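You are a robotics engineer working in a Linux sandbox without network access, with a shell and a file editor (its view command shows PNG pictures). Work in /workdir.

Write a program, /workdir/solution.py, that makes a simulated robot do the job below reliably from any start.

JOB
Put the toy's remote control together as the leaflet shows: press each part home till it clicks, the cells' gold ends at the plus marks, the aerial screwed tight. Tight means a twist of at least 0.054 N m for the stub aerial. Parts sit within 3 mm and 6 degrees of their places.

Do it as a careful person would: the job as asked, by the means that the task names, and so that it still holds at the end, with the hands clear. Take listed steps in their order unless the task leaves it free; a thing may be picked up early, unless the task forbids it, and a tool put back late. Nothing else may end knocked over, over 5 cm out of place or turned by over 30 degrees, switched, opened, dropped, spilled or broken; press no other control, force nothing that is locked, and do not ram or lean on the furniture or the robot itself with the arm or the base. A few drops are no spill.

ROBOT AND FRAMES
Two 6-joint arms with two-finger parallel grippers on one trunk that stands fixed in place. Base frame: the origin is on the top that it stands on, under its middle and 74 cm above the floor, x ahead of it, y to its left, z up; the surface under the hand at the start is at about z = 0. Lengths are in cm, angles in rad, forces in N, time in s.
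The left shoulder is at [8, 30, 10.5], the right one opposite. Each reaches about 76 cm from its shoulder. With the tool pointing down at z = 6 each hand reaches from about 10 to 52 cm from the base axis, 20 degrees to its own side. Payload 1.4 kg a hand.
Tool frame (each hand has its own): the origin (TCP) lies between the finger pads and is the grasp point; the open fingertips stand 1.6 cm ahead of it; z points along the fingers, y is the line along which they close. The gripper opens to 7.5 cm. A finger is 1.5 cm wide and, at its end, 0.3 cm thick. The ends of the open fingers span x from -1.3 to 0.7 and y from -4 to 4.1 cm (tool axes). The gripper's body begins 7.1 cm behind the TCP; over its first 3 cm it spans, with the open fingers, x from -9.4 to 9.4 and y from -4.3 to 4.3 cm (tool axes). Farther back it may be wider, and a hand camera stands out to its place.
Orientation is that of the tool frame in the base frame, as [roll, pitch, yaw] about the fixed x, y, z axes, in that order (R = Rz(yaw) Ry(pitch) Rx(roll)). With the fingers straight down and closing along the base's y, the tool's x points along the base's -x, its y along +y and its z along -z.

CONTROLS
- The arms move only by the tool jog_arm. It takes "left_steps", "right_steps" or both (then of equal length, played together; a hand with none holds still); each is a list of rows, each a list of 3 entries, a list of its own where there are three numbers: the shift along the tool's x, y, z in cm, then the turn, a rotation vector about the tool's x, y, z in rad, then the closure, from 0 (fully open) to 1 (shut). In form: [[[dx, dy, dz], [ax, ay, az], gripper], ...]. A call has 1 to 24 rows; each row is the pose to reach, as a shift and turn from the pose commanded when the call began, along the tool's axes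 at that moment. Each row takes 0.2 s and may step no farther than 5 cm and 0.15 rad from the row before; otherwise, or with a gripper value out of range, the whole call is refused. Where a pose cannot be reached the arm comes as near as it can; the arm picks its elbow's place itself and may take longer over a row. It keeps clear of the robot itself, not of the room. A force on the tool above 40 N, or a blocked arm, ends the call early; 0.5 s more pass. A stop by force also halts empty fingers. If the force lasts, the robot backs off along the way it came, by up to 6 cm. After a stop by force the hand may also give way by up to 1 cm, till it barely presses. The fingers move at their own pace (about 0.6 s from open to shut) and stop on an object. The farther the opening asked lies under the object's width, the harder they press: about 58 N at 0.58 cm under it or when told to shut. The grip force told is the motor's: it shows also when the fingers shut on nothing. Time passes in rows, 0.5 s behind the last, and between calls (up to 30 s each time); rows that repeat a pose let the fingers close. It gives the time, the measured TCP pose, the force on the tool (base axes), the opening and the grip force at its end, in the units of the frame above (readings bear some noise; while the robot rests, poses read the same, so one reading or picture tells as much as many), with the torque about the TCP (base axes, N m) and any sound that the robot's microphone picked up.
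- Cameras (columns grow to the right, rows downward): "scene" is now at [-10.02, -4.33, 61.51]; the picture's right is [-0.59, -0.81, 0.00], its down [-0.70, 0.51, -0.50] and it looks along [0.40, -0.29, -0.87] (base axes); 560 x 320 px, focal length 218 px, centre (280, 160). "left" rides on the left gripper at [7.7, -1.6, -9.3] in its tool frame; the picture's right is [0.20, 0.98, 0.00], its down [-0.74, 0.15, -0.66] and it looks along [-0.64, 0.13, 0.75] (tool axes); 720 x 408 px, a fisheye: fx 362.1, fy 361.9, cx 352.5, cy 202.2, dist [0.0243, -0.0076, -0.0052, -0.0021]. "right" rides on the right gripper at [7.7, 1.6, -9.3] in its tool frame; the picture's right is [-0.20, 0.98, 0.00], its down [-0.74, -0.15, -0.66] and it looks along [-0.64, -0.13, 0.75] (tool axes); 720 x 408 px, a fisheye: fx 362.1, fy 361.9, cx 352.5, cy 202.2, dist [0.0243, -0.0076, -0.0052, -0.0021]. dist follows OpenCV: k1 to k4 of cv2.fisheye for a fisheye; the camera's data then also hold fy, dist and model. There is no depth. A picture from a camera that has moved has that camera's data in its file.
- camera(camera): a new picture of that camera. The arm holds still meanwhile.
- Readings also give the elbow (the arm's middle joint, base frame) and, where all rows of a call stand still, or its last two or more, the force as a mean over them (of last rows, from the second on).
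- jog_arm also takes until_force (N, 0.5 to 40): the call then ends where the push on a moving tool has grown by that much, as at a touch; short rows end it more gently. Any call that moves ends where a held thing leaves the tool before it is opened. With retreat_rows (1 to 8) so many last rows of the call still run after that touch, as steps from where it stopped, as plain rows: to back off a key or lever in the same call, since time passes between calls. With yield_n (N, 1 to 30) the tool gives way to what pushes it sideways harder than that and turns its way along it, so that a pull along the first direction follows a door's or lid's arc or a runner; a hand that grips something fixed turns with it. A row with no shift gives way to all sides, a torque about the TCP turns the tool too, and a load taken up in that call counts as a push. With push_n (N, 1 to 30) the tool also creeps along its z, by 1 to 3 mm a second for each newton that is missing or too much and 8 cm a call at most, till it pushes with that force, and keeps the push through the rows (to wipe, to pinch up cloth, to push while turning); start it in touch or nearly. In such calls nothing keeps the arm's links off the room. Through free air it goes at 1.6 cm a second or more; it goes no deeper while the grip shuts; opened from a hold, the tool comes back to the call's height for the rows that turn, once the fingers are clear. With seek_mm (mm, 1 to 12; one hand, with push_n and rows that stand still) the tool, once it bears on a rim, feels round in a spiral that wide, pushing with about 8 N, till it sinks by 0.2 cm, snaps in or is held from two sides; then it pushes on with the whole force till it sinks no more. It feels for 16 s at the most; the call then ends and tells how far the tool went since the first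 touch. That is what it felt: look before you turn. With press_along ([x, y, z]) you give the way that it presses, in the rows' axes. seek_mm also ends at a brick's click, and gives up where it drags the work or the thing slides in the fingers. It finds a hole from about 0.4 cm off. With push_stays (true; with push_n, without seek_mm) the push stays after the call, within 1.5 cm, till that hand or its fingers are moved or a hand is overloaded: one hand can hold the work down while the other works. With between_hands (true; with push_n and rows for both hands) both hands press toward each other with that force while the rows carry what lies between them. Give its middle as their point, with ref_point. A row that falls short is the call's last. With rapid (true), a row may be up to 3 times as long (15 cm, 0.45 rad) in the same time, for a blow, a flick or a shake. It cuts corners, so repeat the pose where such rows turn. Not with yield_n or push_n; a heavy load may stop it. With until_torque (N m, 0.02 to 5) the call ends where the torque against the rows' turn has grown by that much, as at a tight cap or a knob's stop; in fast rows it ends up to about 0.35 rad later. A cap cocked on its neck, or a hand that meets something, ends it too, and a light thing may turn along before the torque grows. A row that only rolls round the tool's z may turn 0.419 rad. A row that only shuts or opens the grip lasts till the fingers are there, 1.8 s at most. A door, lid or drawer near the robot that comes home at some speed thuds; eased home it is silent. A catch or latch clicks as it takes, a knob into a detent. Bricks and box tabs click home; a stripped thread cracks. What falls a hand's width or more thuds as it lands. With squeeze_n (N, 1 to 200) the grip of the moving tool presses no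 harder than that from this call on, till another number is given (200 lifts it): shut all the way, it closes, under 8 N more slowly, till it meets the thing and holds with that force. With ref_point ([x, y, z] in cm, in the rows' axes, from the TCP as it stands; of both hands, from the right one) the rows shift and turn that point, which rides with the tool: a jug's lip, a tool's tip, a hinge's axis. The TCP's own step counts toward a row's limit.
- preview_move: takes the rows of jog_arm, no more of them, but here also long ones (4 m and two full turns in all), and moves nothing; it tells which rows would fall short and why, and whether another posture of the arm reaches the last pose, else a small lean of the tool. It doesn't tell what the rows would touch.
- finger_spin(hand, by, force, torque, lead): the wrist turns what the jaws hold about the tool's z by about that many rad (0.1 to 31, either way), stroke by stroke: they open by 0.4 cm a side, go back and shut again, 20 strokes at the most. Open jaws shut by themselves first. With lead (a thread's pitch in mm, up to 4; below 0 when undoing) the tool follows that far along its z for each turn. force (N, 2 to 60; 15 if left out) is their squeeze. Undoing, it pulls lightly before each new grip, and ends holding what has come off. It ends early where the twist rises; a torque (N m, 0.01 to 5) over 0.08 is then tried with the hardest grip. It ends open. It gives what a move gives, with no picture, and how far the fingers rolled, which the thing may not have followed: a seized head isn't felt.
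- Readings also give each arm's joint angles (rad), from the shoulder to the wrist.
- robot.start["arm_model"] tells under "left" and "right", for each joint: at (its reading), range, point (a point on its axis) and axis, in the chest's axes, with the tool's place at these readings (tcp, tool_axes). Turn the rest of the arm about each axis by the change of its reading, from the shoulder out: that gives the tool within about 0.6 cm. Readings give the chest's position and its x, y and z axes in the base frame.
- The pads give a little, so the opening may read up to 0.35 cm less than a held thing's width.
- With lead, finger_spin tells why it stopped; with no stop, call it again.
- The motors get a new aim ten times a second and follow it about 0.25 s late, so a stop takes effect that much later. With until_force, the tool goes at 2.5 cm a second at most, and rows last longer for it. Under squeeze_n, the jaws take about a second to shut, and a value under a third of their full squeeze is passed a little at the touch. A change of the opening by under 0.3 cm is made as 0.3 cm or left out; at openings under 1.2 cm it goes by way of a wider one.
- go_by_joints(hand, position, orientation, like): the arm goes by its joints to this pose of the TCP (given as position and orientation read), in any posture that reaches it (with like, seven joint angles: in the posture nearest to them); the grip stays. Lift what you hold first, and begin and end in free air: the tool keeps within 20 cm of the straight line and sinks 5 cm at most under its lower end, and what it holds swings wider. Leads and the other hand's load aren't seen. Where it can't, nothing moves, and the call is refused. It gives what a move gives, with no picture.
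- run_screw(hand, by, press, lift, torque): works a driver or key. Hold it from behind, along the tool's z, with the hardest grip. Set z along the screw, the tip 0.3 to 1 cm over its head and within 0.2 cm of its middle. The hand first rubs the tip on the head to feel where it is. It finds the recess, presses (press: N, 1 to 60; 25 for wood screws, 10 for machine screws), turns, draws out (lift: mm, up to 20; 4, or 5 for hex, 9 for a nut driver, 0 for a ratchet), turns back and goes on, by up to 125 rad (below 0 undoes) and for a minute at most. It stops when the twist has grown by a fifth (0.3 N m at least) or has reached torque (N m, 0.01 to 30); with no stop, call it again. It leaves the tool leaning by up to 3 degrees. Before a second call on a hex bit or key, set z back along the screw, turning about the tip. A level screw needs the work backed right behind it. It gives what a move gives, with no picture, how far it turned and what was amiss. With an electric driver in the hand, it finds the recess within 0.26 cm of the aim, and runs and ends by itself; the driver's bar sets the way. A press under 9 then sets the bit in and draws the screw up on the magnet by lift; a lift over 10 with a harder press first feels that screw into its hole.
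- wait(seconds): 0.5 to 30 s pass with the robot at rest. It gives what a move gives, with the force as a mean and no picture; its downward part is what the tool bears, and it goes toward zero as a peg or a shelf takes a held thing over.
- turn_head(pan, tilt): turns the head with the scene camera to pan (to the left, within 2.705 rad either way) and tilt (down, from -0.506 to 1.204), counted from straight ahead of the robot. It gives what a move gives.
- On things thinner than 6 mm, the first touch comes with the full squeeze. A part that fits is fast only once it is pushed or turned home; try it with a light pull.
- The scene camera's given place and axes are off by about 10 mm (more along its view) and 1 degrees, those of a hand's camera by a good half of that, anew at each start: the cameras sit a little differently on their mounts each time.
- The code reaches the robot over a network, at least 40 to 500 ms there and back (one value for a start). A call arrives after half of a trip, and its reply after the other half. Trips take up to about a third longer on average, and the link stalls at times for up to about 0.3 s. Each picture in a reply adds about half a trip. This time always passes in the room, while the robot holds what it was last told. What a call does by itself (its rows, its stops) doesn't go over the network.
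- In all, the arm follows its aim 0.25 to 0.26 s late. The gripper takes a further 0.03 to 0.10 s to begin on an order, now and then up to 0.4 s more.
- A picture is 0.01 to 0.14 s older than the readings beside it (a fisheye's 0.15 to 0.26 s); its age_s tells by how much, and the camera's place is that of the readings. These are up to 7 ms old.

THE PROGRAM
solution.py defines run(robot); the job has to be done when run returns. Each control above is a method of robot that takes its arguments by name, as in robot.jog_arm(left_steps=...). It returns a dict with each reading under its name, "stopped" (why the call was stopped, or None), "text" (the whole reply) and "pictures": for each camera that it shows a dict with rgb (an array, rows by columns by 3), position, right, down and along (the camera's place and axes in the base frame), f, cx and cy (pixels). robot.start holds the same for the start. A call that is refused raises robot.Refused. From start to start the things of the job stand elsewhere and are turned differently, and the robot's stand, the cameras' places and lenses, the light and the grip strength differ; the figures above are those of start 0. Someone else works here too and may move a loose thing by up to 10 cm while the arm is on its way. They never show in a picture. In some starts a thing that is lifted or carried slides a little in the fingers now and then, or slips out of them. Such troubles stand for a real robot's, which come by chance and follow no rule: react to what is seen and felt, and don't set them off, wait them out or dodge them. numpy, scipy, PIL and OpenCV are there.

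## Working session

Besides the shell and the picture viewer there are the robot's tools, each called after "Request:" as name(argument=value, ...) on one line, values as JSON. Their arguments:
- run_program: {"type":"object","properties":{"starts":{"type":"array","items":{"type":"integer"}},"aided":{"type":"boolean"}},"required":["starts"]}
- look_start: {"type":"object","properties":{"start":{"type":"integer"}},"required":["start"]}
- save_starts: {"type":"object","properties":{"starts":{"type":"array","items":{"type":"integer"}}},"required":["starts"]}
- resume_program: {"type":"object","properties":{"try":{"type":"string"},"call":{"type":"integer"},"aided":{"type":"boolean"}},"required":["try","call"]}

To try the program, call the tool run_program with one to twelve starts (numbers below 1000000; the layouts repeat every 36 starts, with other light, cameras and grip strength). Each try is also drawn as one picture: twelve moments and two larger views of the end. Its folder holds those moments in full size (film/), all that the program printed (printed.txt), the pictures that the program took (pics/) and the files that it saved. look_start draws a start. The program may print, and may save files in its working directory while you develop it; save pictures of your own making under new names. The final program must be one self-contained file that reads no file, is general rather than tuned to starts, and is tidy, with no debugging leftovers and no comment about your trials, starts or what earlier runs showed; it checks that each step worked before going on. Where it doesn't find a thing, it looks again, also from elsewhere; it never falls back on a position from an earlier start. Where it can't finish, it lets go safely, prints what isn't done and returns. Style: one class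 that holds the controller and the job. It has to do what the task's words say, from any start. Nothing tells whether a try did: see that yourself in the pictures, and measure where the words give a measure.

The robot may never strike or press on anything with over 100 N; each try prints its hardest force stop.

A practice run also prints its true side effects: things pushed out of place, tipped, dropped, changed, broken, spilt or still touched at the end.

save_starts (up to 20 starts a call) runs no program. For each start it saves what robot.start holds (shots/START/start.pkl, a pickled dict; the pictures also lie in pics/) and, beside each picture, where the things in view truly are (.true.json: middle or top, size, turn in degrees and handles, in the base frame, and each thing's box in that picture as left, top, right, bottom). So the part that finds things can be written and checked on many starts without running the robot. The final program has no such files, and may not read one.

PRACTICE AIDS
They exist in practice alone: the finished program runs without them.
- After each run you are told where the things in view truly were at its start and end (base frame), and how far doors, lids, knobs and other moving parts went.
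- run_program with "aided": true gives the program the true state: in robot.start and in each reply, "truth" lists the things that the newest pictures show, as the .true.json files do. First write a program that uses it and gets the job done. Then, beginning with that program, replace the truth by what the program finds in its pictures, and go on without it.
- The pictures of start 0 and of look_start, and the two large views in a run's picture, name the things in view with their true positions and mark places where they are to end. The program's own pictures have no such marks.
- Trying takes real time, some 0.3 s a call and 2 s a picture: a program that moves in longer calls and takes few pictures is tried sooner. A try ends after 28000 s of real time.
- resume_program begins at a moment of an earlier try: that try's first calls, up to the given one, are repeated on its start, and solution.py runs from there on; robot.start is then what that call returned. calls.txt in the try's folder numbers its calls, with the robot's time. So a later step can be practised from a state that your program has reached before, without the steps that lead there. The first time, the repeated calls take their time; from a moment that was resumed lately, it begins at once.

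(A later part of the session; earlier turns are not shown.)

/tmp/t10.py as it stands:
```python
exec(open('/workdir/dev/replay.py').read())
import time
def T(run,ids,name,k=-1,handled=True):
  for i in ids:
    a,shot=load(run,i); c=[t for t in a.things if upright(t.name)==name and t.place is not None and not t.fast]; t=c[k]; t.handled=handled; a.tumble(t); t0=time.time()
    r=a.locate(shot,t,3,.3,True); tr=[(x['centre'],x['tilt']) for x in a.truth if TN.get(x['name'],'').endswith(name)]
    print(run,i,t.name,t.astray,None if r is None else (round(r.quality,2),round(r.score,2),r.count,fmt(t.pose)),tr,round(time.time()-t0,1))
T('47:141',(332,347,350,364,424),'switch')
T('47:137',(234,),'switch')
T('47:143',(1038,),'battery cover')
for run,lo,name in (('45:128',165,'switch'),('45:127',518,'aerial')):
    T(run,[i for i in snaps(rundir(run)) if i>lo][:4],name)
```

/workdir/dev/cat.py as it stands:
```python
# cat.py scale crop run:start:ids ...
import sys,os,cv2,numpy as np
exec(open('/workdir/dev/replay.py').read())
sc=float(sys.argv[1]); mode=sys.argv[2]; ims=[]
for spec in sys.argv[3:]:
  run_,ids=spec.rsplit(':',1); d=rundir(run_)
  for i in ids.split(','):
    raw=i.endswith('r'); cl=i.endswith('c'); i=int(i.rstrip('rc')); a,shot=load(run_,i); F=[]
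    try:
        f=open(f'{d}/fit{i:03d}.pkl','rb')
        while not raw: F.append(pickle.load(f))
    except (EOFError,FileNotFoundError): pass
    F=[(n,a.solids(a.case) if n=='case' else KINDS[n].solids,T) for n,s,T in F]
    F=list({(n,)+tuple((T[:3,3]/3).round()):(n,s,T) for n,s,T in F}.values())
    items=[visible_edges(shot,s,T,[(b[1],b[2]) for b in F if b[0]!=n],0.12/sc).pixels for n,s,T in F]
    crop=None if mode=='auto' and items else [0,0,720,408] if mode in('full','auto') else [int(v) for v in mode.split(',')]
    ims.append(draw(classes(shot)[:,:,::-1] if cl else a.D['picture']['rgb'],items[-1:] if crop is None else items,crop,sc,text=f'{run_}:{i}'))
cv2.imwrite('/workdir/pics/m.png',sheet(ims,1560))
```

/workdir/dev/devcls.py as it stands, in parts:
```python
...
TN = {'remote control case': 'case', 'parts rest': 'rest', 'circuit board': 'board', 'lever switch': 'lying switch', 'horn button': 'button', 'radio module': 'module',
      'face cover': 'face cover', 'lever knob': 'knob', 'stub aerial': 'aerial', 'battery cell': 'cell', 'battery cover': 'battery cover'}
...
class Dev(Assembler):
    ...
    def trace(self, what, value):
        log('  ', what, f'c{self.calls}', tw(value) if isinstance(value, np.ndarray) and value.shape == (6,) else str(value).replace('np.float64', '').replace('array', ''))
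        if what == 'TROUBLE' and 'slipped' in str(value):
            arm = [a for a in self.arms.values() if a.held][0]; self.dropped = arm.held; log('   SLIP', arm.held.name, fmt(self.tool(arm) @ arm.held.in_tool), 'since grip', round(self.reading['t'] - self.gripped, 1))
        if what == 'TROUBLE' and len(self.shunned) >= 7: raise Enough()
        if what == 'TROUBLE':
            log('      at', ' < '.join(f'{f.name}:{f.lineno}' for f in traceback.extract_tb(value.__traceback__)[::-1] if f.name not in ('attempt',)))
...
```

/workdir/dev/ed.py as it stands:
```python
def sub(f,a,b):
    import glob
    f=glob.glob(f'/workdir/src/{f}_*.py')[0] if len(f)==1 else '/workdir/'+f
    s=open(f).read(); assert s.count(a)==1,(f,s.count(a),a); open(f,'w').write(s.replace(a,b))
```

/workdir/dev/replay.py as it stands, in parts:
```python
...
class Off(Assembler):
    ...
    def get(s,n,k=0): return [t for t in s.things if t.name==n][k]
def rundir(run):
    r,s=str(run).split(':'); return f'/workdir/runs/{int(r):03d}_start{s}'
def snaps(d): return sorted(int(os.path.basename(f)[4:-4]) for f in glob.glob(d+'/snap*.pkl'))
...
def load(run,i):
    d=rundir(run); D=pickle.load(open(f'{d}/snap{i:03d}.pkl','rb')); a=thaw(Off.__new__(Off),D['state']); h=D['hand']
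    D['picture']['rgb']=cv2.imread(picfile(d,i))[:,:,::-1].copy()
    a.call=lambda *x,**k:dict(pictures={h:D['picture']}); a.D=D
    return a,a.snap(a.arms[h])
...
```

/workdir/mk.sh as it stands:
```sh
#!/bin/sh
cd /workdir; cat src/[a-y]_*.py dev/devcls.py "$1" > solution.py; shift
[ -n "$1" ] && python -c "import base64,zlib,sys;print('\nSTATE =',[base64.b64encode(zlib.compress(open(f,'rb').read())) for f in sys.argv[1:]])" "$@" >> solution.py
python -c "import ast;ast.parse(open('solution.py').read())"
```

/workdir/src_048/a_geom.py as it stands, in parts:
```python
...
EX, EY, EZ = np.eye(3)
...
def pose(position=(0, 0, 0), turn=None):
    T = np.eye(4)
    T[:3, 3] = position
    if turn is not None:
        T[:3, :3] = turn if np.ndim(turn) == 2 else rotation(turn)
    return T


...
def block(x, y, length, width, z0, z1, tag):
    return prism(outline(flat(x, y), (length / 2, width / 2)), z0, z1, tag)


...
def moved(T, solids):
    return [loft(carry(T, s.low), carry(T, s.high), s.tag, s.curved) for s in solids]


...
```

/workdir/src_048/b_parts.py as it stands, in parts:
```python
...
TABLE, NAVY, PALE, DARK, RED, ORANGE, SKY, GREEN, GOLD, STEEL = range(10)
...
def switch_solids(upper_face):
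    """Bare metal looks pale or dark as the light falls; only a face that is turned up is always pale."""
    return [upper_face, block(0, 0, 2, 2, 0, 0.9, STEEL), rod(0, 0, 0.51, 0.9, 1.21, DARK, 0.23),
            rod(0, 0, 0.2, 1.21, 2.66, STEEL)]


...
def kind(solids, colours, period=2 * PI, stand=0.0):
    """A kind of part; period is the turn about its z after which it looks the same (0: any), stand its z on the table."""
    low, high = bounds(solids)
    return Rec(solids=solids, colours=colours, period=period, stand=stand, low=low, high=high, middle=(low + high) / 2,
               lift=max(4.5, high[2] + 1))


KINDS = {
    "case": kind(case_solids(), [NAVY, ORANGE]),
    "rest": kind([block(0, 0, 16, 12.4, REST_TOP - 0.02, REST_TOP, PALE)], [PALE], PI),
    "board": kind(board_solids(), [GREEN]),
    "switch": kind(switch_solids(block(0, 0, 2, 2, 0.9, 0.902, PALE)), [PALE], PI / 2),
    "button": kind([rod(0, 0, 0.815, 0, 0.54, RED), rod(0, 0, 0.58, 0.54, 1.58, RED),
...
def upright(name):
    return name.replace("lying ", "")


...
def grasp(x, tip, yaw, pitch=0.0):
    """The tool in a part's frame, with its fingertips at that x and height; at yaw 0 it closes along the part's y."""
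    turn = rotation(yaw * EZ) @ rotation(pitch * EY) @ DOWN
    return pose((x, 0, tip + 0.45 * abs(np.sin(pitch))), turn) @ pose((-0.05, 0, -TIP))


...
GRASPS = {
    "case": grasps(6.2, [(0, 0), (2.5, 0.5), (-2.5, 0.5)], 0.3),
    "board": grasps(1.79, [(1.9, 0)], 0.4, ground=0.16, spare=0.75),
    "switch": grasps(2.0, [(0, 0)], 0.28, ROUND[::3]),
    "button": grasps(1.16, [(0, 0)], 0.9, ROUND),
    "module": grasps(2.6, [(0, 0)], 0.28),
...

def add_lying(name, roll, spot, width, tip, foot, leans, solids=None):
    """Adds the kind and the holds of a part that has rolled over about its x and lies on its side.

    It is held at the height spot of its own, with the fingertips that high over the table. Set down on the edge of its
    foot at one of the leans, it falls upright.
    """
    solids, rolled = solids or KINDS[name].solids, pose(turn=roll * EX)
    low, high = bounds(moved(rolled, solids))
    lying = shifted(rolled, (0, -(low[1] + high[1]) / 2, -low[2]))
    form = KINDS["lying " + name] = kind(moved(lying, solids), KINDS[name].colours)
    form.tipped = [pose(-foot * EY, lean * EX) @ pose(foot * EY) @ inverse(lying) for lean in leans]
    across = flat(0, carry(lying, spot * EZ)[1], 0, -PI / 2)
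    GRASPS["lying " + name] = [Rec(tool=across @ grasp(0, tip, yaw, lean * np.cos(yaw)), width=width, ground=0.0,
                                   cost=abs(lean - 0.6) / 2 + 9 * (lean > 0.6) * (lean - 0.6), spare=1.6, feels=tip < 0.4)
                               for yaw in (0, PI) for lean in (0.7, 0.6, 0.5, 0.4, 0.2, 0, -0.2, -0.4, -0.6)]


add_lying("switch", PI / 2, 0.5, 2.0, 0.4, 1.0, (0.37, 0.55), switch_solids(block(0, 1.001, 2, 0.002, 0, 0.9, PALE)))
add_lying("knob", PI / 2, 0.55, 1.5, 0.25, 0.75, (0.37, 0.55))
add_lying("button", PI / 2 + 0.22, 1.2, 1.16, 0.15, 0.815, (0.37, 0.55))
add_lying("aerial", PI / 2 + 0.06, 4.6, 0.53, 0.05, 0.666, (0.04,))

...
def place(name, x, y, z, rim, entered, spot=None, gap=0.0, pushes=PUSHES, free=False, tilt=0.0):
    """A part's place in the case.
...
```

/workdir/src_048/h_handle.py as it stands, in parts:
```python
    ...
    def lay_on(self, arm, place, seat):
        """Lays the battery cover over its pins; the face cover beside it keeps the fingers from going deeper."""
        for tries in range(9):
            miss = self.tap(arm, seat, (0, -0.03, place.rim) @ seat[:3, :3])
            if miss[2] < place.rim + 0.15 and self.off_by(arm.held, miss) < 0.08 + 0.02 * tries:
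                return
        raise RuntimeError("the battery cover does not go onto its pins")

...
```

```bash
cd /workdir; awk '/STEP 7/,/STEP 8/' runs/048_start152/log.txt | grep -vE "miss|held|press|loc .* case" | cut -c1-130 | head -64
```

```text
STEP 7 switch CHECKPOINT 282
 loc 285 l lying switch q0.61 s0.49 n90 [28.46, 16.06, 0.19, -1.07, 1.12, -41.24] e0.6 0.5s
   plan c285 ('lying switch', 'right', (0.0), (0.0), None)
 loc 289 r lying switch None 0.7s
   TROUBLE c289 the lying switch is not where it was
      at sight:1640 < pick:1654 < fetch:1572 < stand_up:2158 < bring:2171 < fit_part:2247
 loc 295 l lying switch q0.59 s0.67 n79 [29.66, 17.33, 0.13, 1.7, -0.92, 136.36] e1.6 0.5s
   plan c295 ('lying switch', 'left', (0.8950870398365514), (0.0), None)
 loc 298 l lying switch None 0.6s
   TROUBLE c298 the lying switch is not where it was
      at sight:1640 < pick:1654 < fetch:1572 < stand_up:2158 < bring:2171 < fit_part:2247
 loc 305 l lying switch q0.46 s0.57 n78 [29.63, 17.43, 0.18, 1.8, -0.66, 136.24] e1.6 1.0s
 loc 307 l lying switch None 0.7s
 loc 310 r lying switch None 1.3s
 loc 313 l lying switch None 1.0s
 loc 315 l lying switch q0.47 s0.64 n60 [29.85, 17.37, -0.18, -2.09, -1.8, 142.92] e1.6 0.7s
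 loc 317 r face cover q0.76 s0.65 n325 [13.79, -10.44, -0.02, -0.65, -0.39, 160.51] e0.1 0.1s
 loc 321 l battery cover q0.94 s0.80 n104 [44.01, 20.15, -0.28, -0.25, -0.27, -83.9] e0.1 0.1s
 loc 323 l rest q0.78 s0.68 n185 [29.35, 30.47, 0.0, -0.59, -0.24, -88.74] e0.4 0.1s
 loc 323 l face cover q0.74 s0.55 n239 [13.68, -10.8, 0.06, 0.9, -0.24, 160.54] e0.5 0.1s
 loc 325 l rest q0.98 s0.83 n322 [29.57, 30.47, -0.06, -0.7, 0.06, -88.64] e0.2 0.1s
 loc 325 l battery cover q0.95 s0.86 n127 [43.9, 20.04, -0.24, 0.03, 0.71, -82.98] e0.1 0.1s
 loc 325 l lying switch q0.54 s0.55 n70 [28.72, 15.44, 0.01, 0.68, 0.71, -19.89] e0.6 0.5s
 loc 327 l lying switch q0.60 s0.65 n80 [29.69, 17.48, 0.22, 0.92, -1.31, 137.28] e1.7 0.8s
 loc 329 l lying switch q0.51 s0.63 n76 [29.7, 17.51, 0.22, 2.18, -0.53, 136.24] e1.8 0.3s
   plan c329 ('lying switch', 'left', (1.7466074344007756), (2.475371428663152e-09), None)
 loc 332 l lying switch None 0.5s
   TROUBLE c332 the lying switch is not where it was
      at sight:1640 < pick:1654 < fetch:1572 < stand_up:2158 < bring:2171 < fit_part:2247
 loc 339 l lying switch None 1.0s
 loc 341 l lying switch None 0.9s
 loc 344 r lying switch q0.47 s0.56 n63 [29.22, 17.25, 0.14, -0.16, -0.73, 161.81] e1.3 1.4s
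 loc 347 l lying switch None 1.1s
 loc 349 l lying switch None 0.7s
 loc 351 r face cover q0.83 s0.67 n198 [13.55, -10.36, 0.12, 0.39, -0.3, 160.31] e0.3 0.1s
 loc 353 r lying switch q0.69 s0.62 n20 [51.12, -16.18, -0.01, 0.5, -0.01, 165.96] e28.8 WRONG 0.4s
 loc 355 r lying switch None 0.6s
 loc 357 r lying switch None 0.8s
 loc 360 l lying switch None 0.8s
 loc 363 r lying switch None 0.4s
 loc 365 r lying switch None 0.9s
 loc 367 l rest q0.96 s0.85 n263 [29.62, 30.81, 0.07, 0.46, 0.88, -88.57] e0.4 0.1s
 loc 369 r face cover q0.89 s0.63 n264 [13.75, -10.24, -0.1, -0.75, -0.02, 159.96] e0.1 0.1s
 loc 371 l face cover q0.86 s0.53 n202 [13.67, -10.41, -0.08, 0.11, 0.02, 160.61] e0.2 0.1s
 loc 371 l battery cover q0.97 s0.91 n231 [43.89, 20.21, -0.18, 0.14, -0.17, -83.86] e0.1 0.1s
 loc 380 l rest q0.96 s0.84 n282 [29.43, 31.07, 0.06, 0.68, 1.14, -88.27] e0.7 0.1s
 loc 380 l battery cover q0.96 s0.85 n157 [44.15, 20.4, -0.4, -0.56, 0.47, -83.94] e0.4 0.1s
 loc 382 l battery cover q0.96 s0.91 n237 [44.0, 20.27, -0.19, -0.31, 0.29, -83.6] e0.2 0.2s
 loc 382 l lying switch q0.58 s0.67 n84 [29.1, 15.74, -0.02, -0.03, -1.83, -16.62] e0.2 0.9s
 loc 385 l lying switch q0.58 s0.66 n82 [29.68, 17.37, 0.3, 1.58, -0.84, 135.65] e1.6 0.6s
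 loc 387 l lying switch None 0.9s
 loc 390 r lying switch q0.65 s0.62 n102 [28.7, 15.65, 0.12, 0.15, 0.3, -20.81] e0.5 0.6s
   plan c390 ('lying switch', 'left', (0.4180114172376286), (2.564992066252811e-09), None)
 loc 394 l lying switch q0.55 s0.36 n99 [28.94, 16.44, -0.11, -0.38, -1.51, -19.01] e0.6 0.4s
 loc 397 l lying switch q0.53 s0.75 n36 [24.94, 24.13, 0.42, -2.39, -0.04, -175.55] e9.2 WRONG 0.5s
   TROUBLE c397 the lying switch has been moved
      at pick:1656 < fetch:1572 < stand_up:2158 < bring:2171 < fit_part:2247
   station c402 ((0.0014452036055364122), (0.0014452036055364122), ([23.73,  0.22]), (-0.007860724502177339))
 loc 404 l lying switch q0.60 s0.80 n46 [30.05, 17.11, -0.15, 1.4, 0.44, 123.34] e1.6 0.9s
   plan c404 ('lying switch', 'left', (1.3968289727147791), (3.0862772533849597e-09), None)
 loc 407 l lying switch None 0.4s
   TROUBLE c407 the lying switch is not where it was
      at sight:1640 < pick:1654 < fetch:1572 < stand_up:2158 < bring:2171 < fit_part:2247
 loc 413 l lying switch q0.50 s0.64 n71 [29.75, 17.35, 0.21, 3.72, 0.11, 132.28] e1.7 0.8s
```

```bash
cd /workdir; export OMP_NUM_THREADS=1; python dev/cat.py 0.7 full 48:152:285,289r,295,298r,390,397
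```

```text
(no output)
```

View /workdir/pics/m.png

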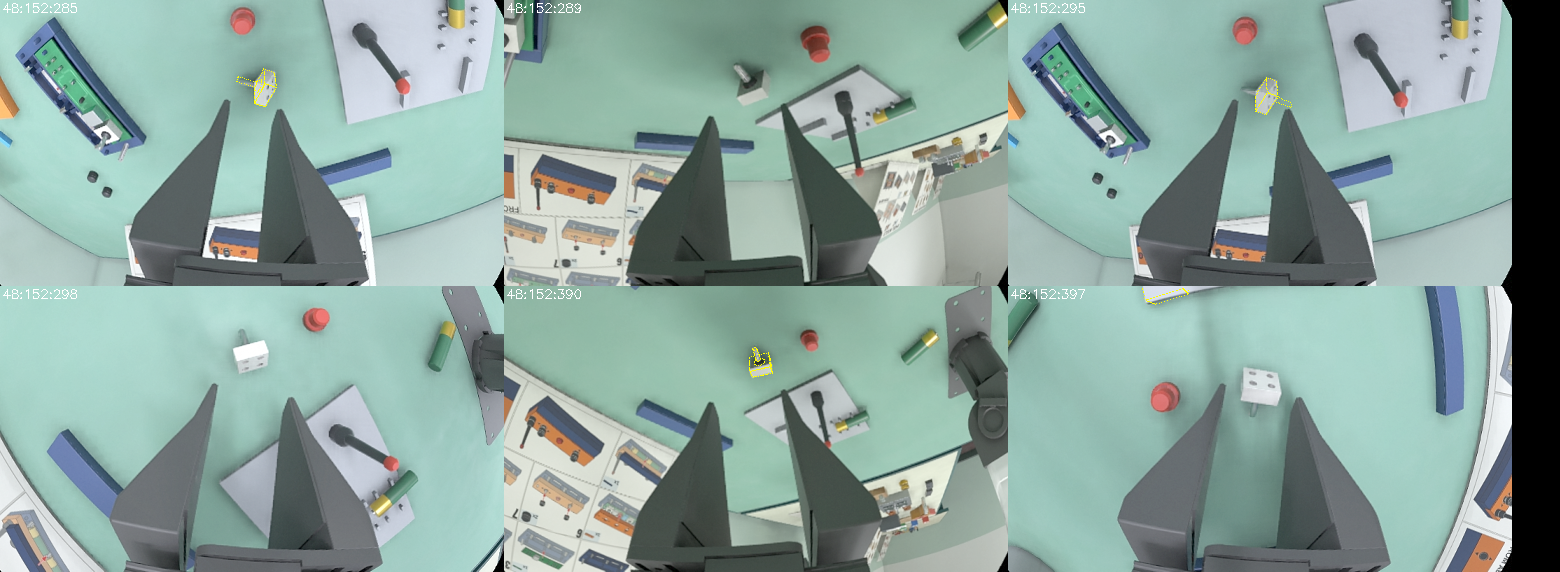

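```bash
cd /workdir; export OMP_NUM_THREADS=1; cat > /tmp/t12.py <<'E'
exec(open('/workdir/dev/replay.py').read())
import pickle,sys
def hist(run,name,lo,hi):
    last=None
    for i in snaps(rundir(run)):
        if lo<=i<=hi:
            st=pickle.load(open(f'{rundir(run)}/snap{i:03d}.pkl','rb'))['state']
            cur=[(x['centre'],x['foot_top_z'],x['yaw'],x['tilt']) for x in st.get('truth',[]) if TN.get(x['name'],'').endswith(name)]
            for c in cur:
                if last is None: last=[]
                if c not in last: last.append(c); print(i,c)
hist(sys.argv[1],sys.argv[2],int(sys.argv[3]),int(sys.argv[4]))
E
python /tmp/t12.py 48:152 switch 0 450 | head -40; awk '/STEP 7/,/STEP 8/' runs/048_start152/log.txt | grep -vE "miss|held|press|loc .* case" | cut -c1-130 | sed -n 64,85p
```

```text
12 ([26.4, 11.2, 1.0], [0.0, 2.0], -22.0, 90)
12 ([25.7, -13.7, 1.0], [0.0, 2.0], -167.0, 90)
43 ([29.1, 15.9, 0.7], [-0.7, 2.2], -18.0, 114)
45 ([29.1, 15.9, 0.7], [-0.7, 2.2], -18.0, 115)
245 ([28.1, -13.8, 1.4], [0.0, 2.7], 119.0, 0)
261 ([28.5, 1.2, 8.0], [6.5, 9.4], 0.0, 4)
264 ([28.0, 1.3, 4.5], [3.1, 5.9], 2.0, 2)
266 ([28.0, 1.3, 3.8], [2.4, 5.2], 2.0, 2)
268 ([28.0, 1.3, 3.7], [2.3, 5.1], 1.0, 2)
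270 ([28.3, 1.4, 3.8], [2.4, 5.2], 1.0, 2)
273 ([28.1, 1.1, 3.2], [1.8, 4.6], 1.0, 2)
276 ([28.2, 1.2, 2.8], [1.4, 4.2], 1.0, 2)
282 ([28.2, 1.3, 2.7], [1.4, 4.1], 1.0, 0)
445 ([26.2, -8.7, 1.4], [0.0, 2.7], -150.0, 0)
 loc 413 l lying switch q0.50 s0.64 n71 [29.75, 17.35, 0.21, 3.72, 0.11, 132.28] e1.7 0.8s
 loc 415 l lying switch None 0.6s
 loc 418 r lying switch q0.58 s0.61 n97 [28.67, 15.66, 0.09, 0.38, 0.59, -21.34] e0.5 1.1s
 loc 421 l lying switch None 1.2s
 loc 423 l lying switch q0.49 s0.57 n76 [28.81, 15.85, -0.16, 1.18, 1.22, -30.92] e0.3 0.7s
   plan c423 ('lying switch', 'right', (0.7868823060891507), (3.1163692832088195e-09), None)
 loc 427 r lying switch q0.52 s0.73 n118 [28.74, 15.7, 0.36, 1.06, -0.34, -23.88] e0.4 0.1s
 loc 430 r lying switch q0.58 s0.74 n130 [28.71, 15.62, 0.3, 1.54, 0.72, -22.46] e0.5 0.2s
   grip c436 1.94 53.6 [0.0, -1.0, -0.5]
   hold c436 [-0.05, 0.12, 0.21] [0.3, -0.2, -0.1]
   touch c440 1.31 -6.74 1.47 -58.72 0.71 -149.58 F -0.1 -1.0 2.1 o 1.9
 loc 445 r switch q0.94 s0.80 n238 [26.1, -8.76, 0.14, 0.27, 0.33, -149.98] e0.1 0.2s
   plan c445 ('switch', 'right', (2.157456331691864e-09), (7.276375228966413e-10), None)
 loc 448 r switch q0.96 s0.77 n268 [26.28, -8.53, 0.11, 0.18, -0.16, -150.42] e0.2 0.1s
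 loc 451 r switch q0.90 s0.77 n285 [26.21, -8.54, -0.04, 0.21, -0.78, -150.52] e0.2 0.1s
   touch c454 2.57 -8.77 -0.24 -179.69 0.19 120.04 F -0.3 -1.2 3.9 o 3.6
   floor c454 -0.08236659001029101
 loc 451 r switch q0.92 s0.76 n283 [26.22, -8.58, -0.1, 0.34, -0.76, -150.47] e0.1 0.0s
   grip c460 1.9 54.4 [0.2, 0.1, 0.0]
   hold c460 [0.03, -0.01, -0.16] [0.1, -0.2, 0.0]
   touch c475 -4.12 1.09 1.69 -0.28 -0.16 89.86 F -0.5 0.3 4.9 o 1.9
   TAP c476 -4.15 1.07 1.73 -0.14 -0.53 89.79 F -0.5 0.3 4.9 o 1.9
```

```bash
cd /workdir; export OMP_NUM_THREADS=1; grep -n "lying" src/*.py | cut -c1-170; python - <<'E'
exec(open('dev/ed.py').read())
sub('b','''    return name.replace("lying ", "")''','''    return name.replace("lying ", "").replace("propped ", "")''')
sub('b','''def add_lying(name, roll, spot, width, tip, foot, leans, solids=None):
    """Adds the kind and the holds of a part that has rolled over about its x and lies on its side.
''','''def add_lying(name, roll, spot, width, tip, foot, leans, solids=None):
    """Adds the kind and the holds of a part that has rolled over about its x and lies on its side or is propped on its tip.
''')
sub('b','''solids or KINDS[name].solids, pose(turn=roll * EX)''','''solids or KINDS[upright(name)].solids, pose(turn=roll * EX)''')
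sub('b','''form = KINDS["lying " + name] = kind(moved(lying, solids), KINDS[name].colours)''','''form = KINDS[name] = kind(moved(lying, solids), KINDS[upright(name)].colours)''')
sub('b','''    GRASPS["lying " + name] = [Rec(tool=across @ grasp(0, tip, yaw, lean * np.cos(yaw)), width=width, ground=0.0,
                                   cost=abs(lean - 0.6) / 2 + 9 * (lean > 0.6) * (lean - 0.6), spare=1.6, feels=tip < 0.4)
                               for yaw in (0, PI) for lean in (0.7, 0.6, 0.5, 0.4, 0.2, 0, -0.2, -0.4, -0.6)]
''','''    GRASPS[name] = [Rec(tool=across @ grasp(0, tip, yaw, lean * np.cos(yaw)), width=width, ground=0.0,
                        cost=abs(lean - 0.6) / 2 + 9 * (lean > 0.6) * (lean - 0.6), spare=1.6, feels=tip < 0.4)
                    for yaw in (0, PI) for lean in (0.7, 0.6, 0.5, 0.4, 0.2, 0, -0.2, -0.4, -0.6)]
''')
sub('b','''add_lying("switch", PI / 2, 0.5, 2.0, 0.4, 1.0, (0.37, 0.55), switch_solids(block(0, 1.001, 2, 0.002, 0, 0.9, PALE)))
add_lying("knob",''','''SWITCH_ON_SIDE = switch_solids(block(0, 1.001, 2, 0.002, 0, 0.9, PALE))
add_lying("lying switch", PI / 2, 0.5, 2.0, 0.4, 1.0, (0.37, 0.55), SWITCH_ON_SIDE)
add_lying("propped switch", PI / 2 + 0.43, 0.5, 2.0, 0.4, 1.0, (0.37, 0.55), SWITCH_ON_SIDE)
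add_lying("lying knob",''')
sub('b','add_lying("button",','add_lying("lying button",')
sub('b','add_lying("aerial",','add_lying("lying aerial",')
sub('h','miss[2] < place.rim + 0.15 and','miss[2] < place.rim + 0.15 + 0.03 * tries and')
E
./mk.sh dev/none.py; cat > /tmp/t13.py <<'E'
exec(open('/tmp/t10.py').read().split("T('47:141'")[0])
T('48:152',(285,289,295,298,305,307,310,313,332,339,387,397,407,421),'switch',handled=False)
T('48:148',[i for i in snaps(rundir('48:148')) if 243<i<275],'switch',handled=False)
E
python /tmp/t13.py | sed 's/np.float64//g; s/np.int64//g' | cut -c1-190
```

```text
src/b_parts.py:115:SMALL = ["board", "aerial", "module", "button"] + 2 * ["cell", "lying switch", "knob"]
src/b_parts.py:130:    return name.replace("lying ", "")
src/b_parts.py:176:def add_lying(name, roll, spot, width, tip, foot, leans, solids=None):
src/b_parts.py:184:    lying = shifted(rolled, (0, -(low[1] + high[1]) / 2, -low[2]))
src/b_parts.py:185:    form = KINDS["lying " + name] = kind(moved(lying, solids), KINDS[name].colours)
src/b_parts.py:186:    form.tipped = [pose(-foot * EY, lean * EX) @ pose(foot * EY) @ inverse(lying) for lean in leans]
src/b_parts.py:187:    across = flat(0, carry(lying, spot * EZ)[1], 0, -PI / 2)
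src/b_parts.py:188:    GRASPS["lying " + name] = [Rec(tool=across @ grasp(0, tip, yaw, lean * np.cos(yaw)), width=width, ground=0.0,
src/b_parts.py:193:add_lying("switch", PI / 2, 0.5, 2.0, 0.4, 1.0, (0.37, 0.55), switch_solids(block(0, 1.001, 2, 0.002, 0, 0.9, PALE)))
src/b_parts.py:194:add_lying("knob", PI / 2, 0.55, 1.5, 0.25, 0.75, (0.37, 0.55))
src/b_parts.py:195:add_lying("button", PI / 2 + 0.22, 1.2, 1.16, 0.15, 0.815, (0.37, 0.55))
src/b_parts.py:196:add_lying("aerial", PI / 2 + 0.06, 4.6, 0.53, 0.05, 0.666, (0.04,))
src/d_arm.py:184:    lying = {}
src/d_arm.py:193:            rest = lying.setdefault(s.group, flat(*seen[:2, 3], s.height, yaw_of(seen)))
src/d_arm.py:207:            lying[group] = lying[group] @ flat(x, y, 0, yaw)
src/f_look.py:64:    def lying_belief(self, shot, thing, T):
src/f_look.py:98:        results = [self.rate(shot, thing, T, self.lying_belief(shot, thing, T), others=others)] if turn < 1 else []
src/f_look.py:102:        rise = self.lying_belief(shot, thing, T).rise
src/f_look.py:111:            results.append(self.rate(shot, thing, fine, self.lying_belief(shot, thing, fine), others=others))
src/f_look.py:161:        """Finds a thing in a picture and notes its pose; for one that has tumbled, each way of lying is tried."""
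src/f_look.py:178:                best = self.rate(self.masked(shot, thing), thing, turned, self.lying_belief(shot, thing, turned))
48:152 285 propped switch False ((0.89), (0.85), (138), [28.92, 16.13, 0.03, -0.24, -0.6, -18.34]) [([29.1, 15.9, 0.7], 115), ([28.2, 1.3, 2.7], 0)] 1.0
48:152 289 propped switch False ((0.84), (0.83), (229), [28.94, 16.23, 0.18, 0.83, 0.04, -17.09]) [([29.1, 15.9, 0.7], 115), ([28.2, 1.3, 2.7], 0)] 1.4
48:152 295 propped switch False ((0.86), (0.85), (135), [28.88, 16.13, 0.05, -0.06, -0.41, -18.57]) [([29.1, 15.9, 0.7], 115), ([28.2, 1.3, 2.7], 0)] 0.7
48:152 298 propped switch False ((0.75), (0.8), (188), [28.73, 16.17, 0.22, -0.86, 1.31, -18.09]) [([29.1, 15.9, 0.7], 115), ([28.2, 1.3, 2.7], 0)] 1.3
48:152 305 propped switch False ((0.85), (0.83), (166), [28.9, 16.21, 0.02, -0.45, 0.14, -18.81]) [([29.1, 15.9, 0.7], 115), ([28.2, 1.3, 2.7], 0)] 1.3
48:152 307 propped switch False ((0.92), (0.75), (142), [28.92, 16.01, 0.17, -0.2, -0.25, -18.12]) [([29.1, 15.9, 0.7], 115), ([28.2, 1.3, 2.7], 0)] 0.9
48:152 310 propped switch False ((0.8), (0.72), (149), [28.84, 16.0, 0.21, 0.57, 0.0, -17.03]) [([29.1, 15.9, 0.7], 115), ([28.2, 1.3, 2.7], 0)] 1.4
48:152 313 propped switch False ((0.87), (0.82), (116), [29.08, 16.23, -0.02, -0.63, -0.02, -18.6]) [([29.1, 15.9, 0.7], 115), ([28.2, 1.3, 2.7], 0)] 1.2
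48:152 332 propped switch False ((0.81), (0.79), (195), [28.77, 16.18, 0.14, -0.57, 1.11, -18.19]) [([29.1, 15.9, 0.7], 115), ([28.2, 1.3, 2.7], 0)] 1.1
48:152 339 propped switch False ((0.81), (0.81), (144), [28.92, 16.17, -0.02, -0.52, -0.22, -19.14]) [([29.1, 15.9, 0.7], 115), ([28.2, 1.3, 2.7], 0)] 1.3
48:152 387 propped switch False ((0.9), (0.74), (141), [28.83, 16.07, 0.22, -0.21, 0.11, -18.48]) [([29.1, 15.9, 0.7], 115), ([28.2, 1.3, 2.7], 0)] 1.5
48:152 397 propped switch False ((0.77), (0.81), (200), [28.98, 16.46, 0.2, -0.05, 0.08, -17.14]) [([29.1, 15.9, 0.7], 115), ([28.2, 1.3, 2.7], 0)] 1.3
48:152 407 propped switch False ((0.81), (0.77), (164), [28.75, 16.15, 0.26, -0.41, 0.89, -18.04]) [([29.1, 15.9, 0.7], 115), ([28.2, 1.3, 2.7], 0)] 1.5
48:152 421 propped switch False ((0.86), (0.81), (121), [29.03, 16.24, -0.01, -0.49, -0.4, -17.48]) [([29.1, 15.9, 0.7], 115), ([28.2, 1.3, 2.7], 0)] 1.6Traceback (most recent call last):
  File "/tmp/t13.py", line 3, in <module>
    T('48:148',[i for i in snaps(rundir('48:148')) if 243<i<275],'switch',handled=False)
    ~^^^^^^^^^^^^^^^^^^^^^^^^^^^^^^^^^^^^^^^^^^^^^^^^^^^^^^^^^^^^^^^^^^^^^^^^^^^^^^^^^^^
  File "<string>", line 5, in T
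IndexError: list index out of range
```

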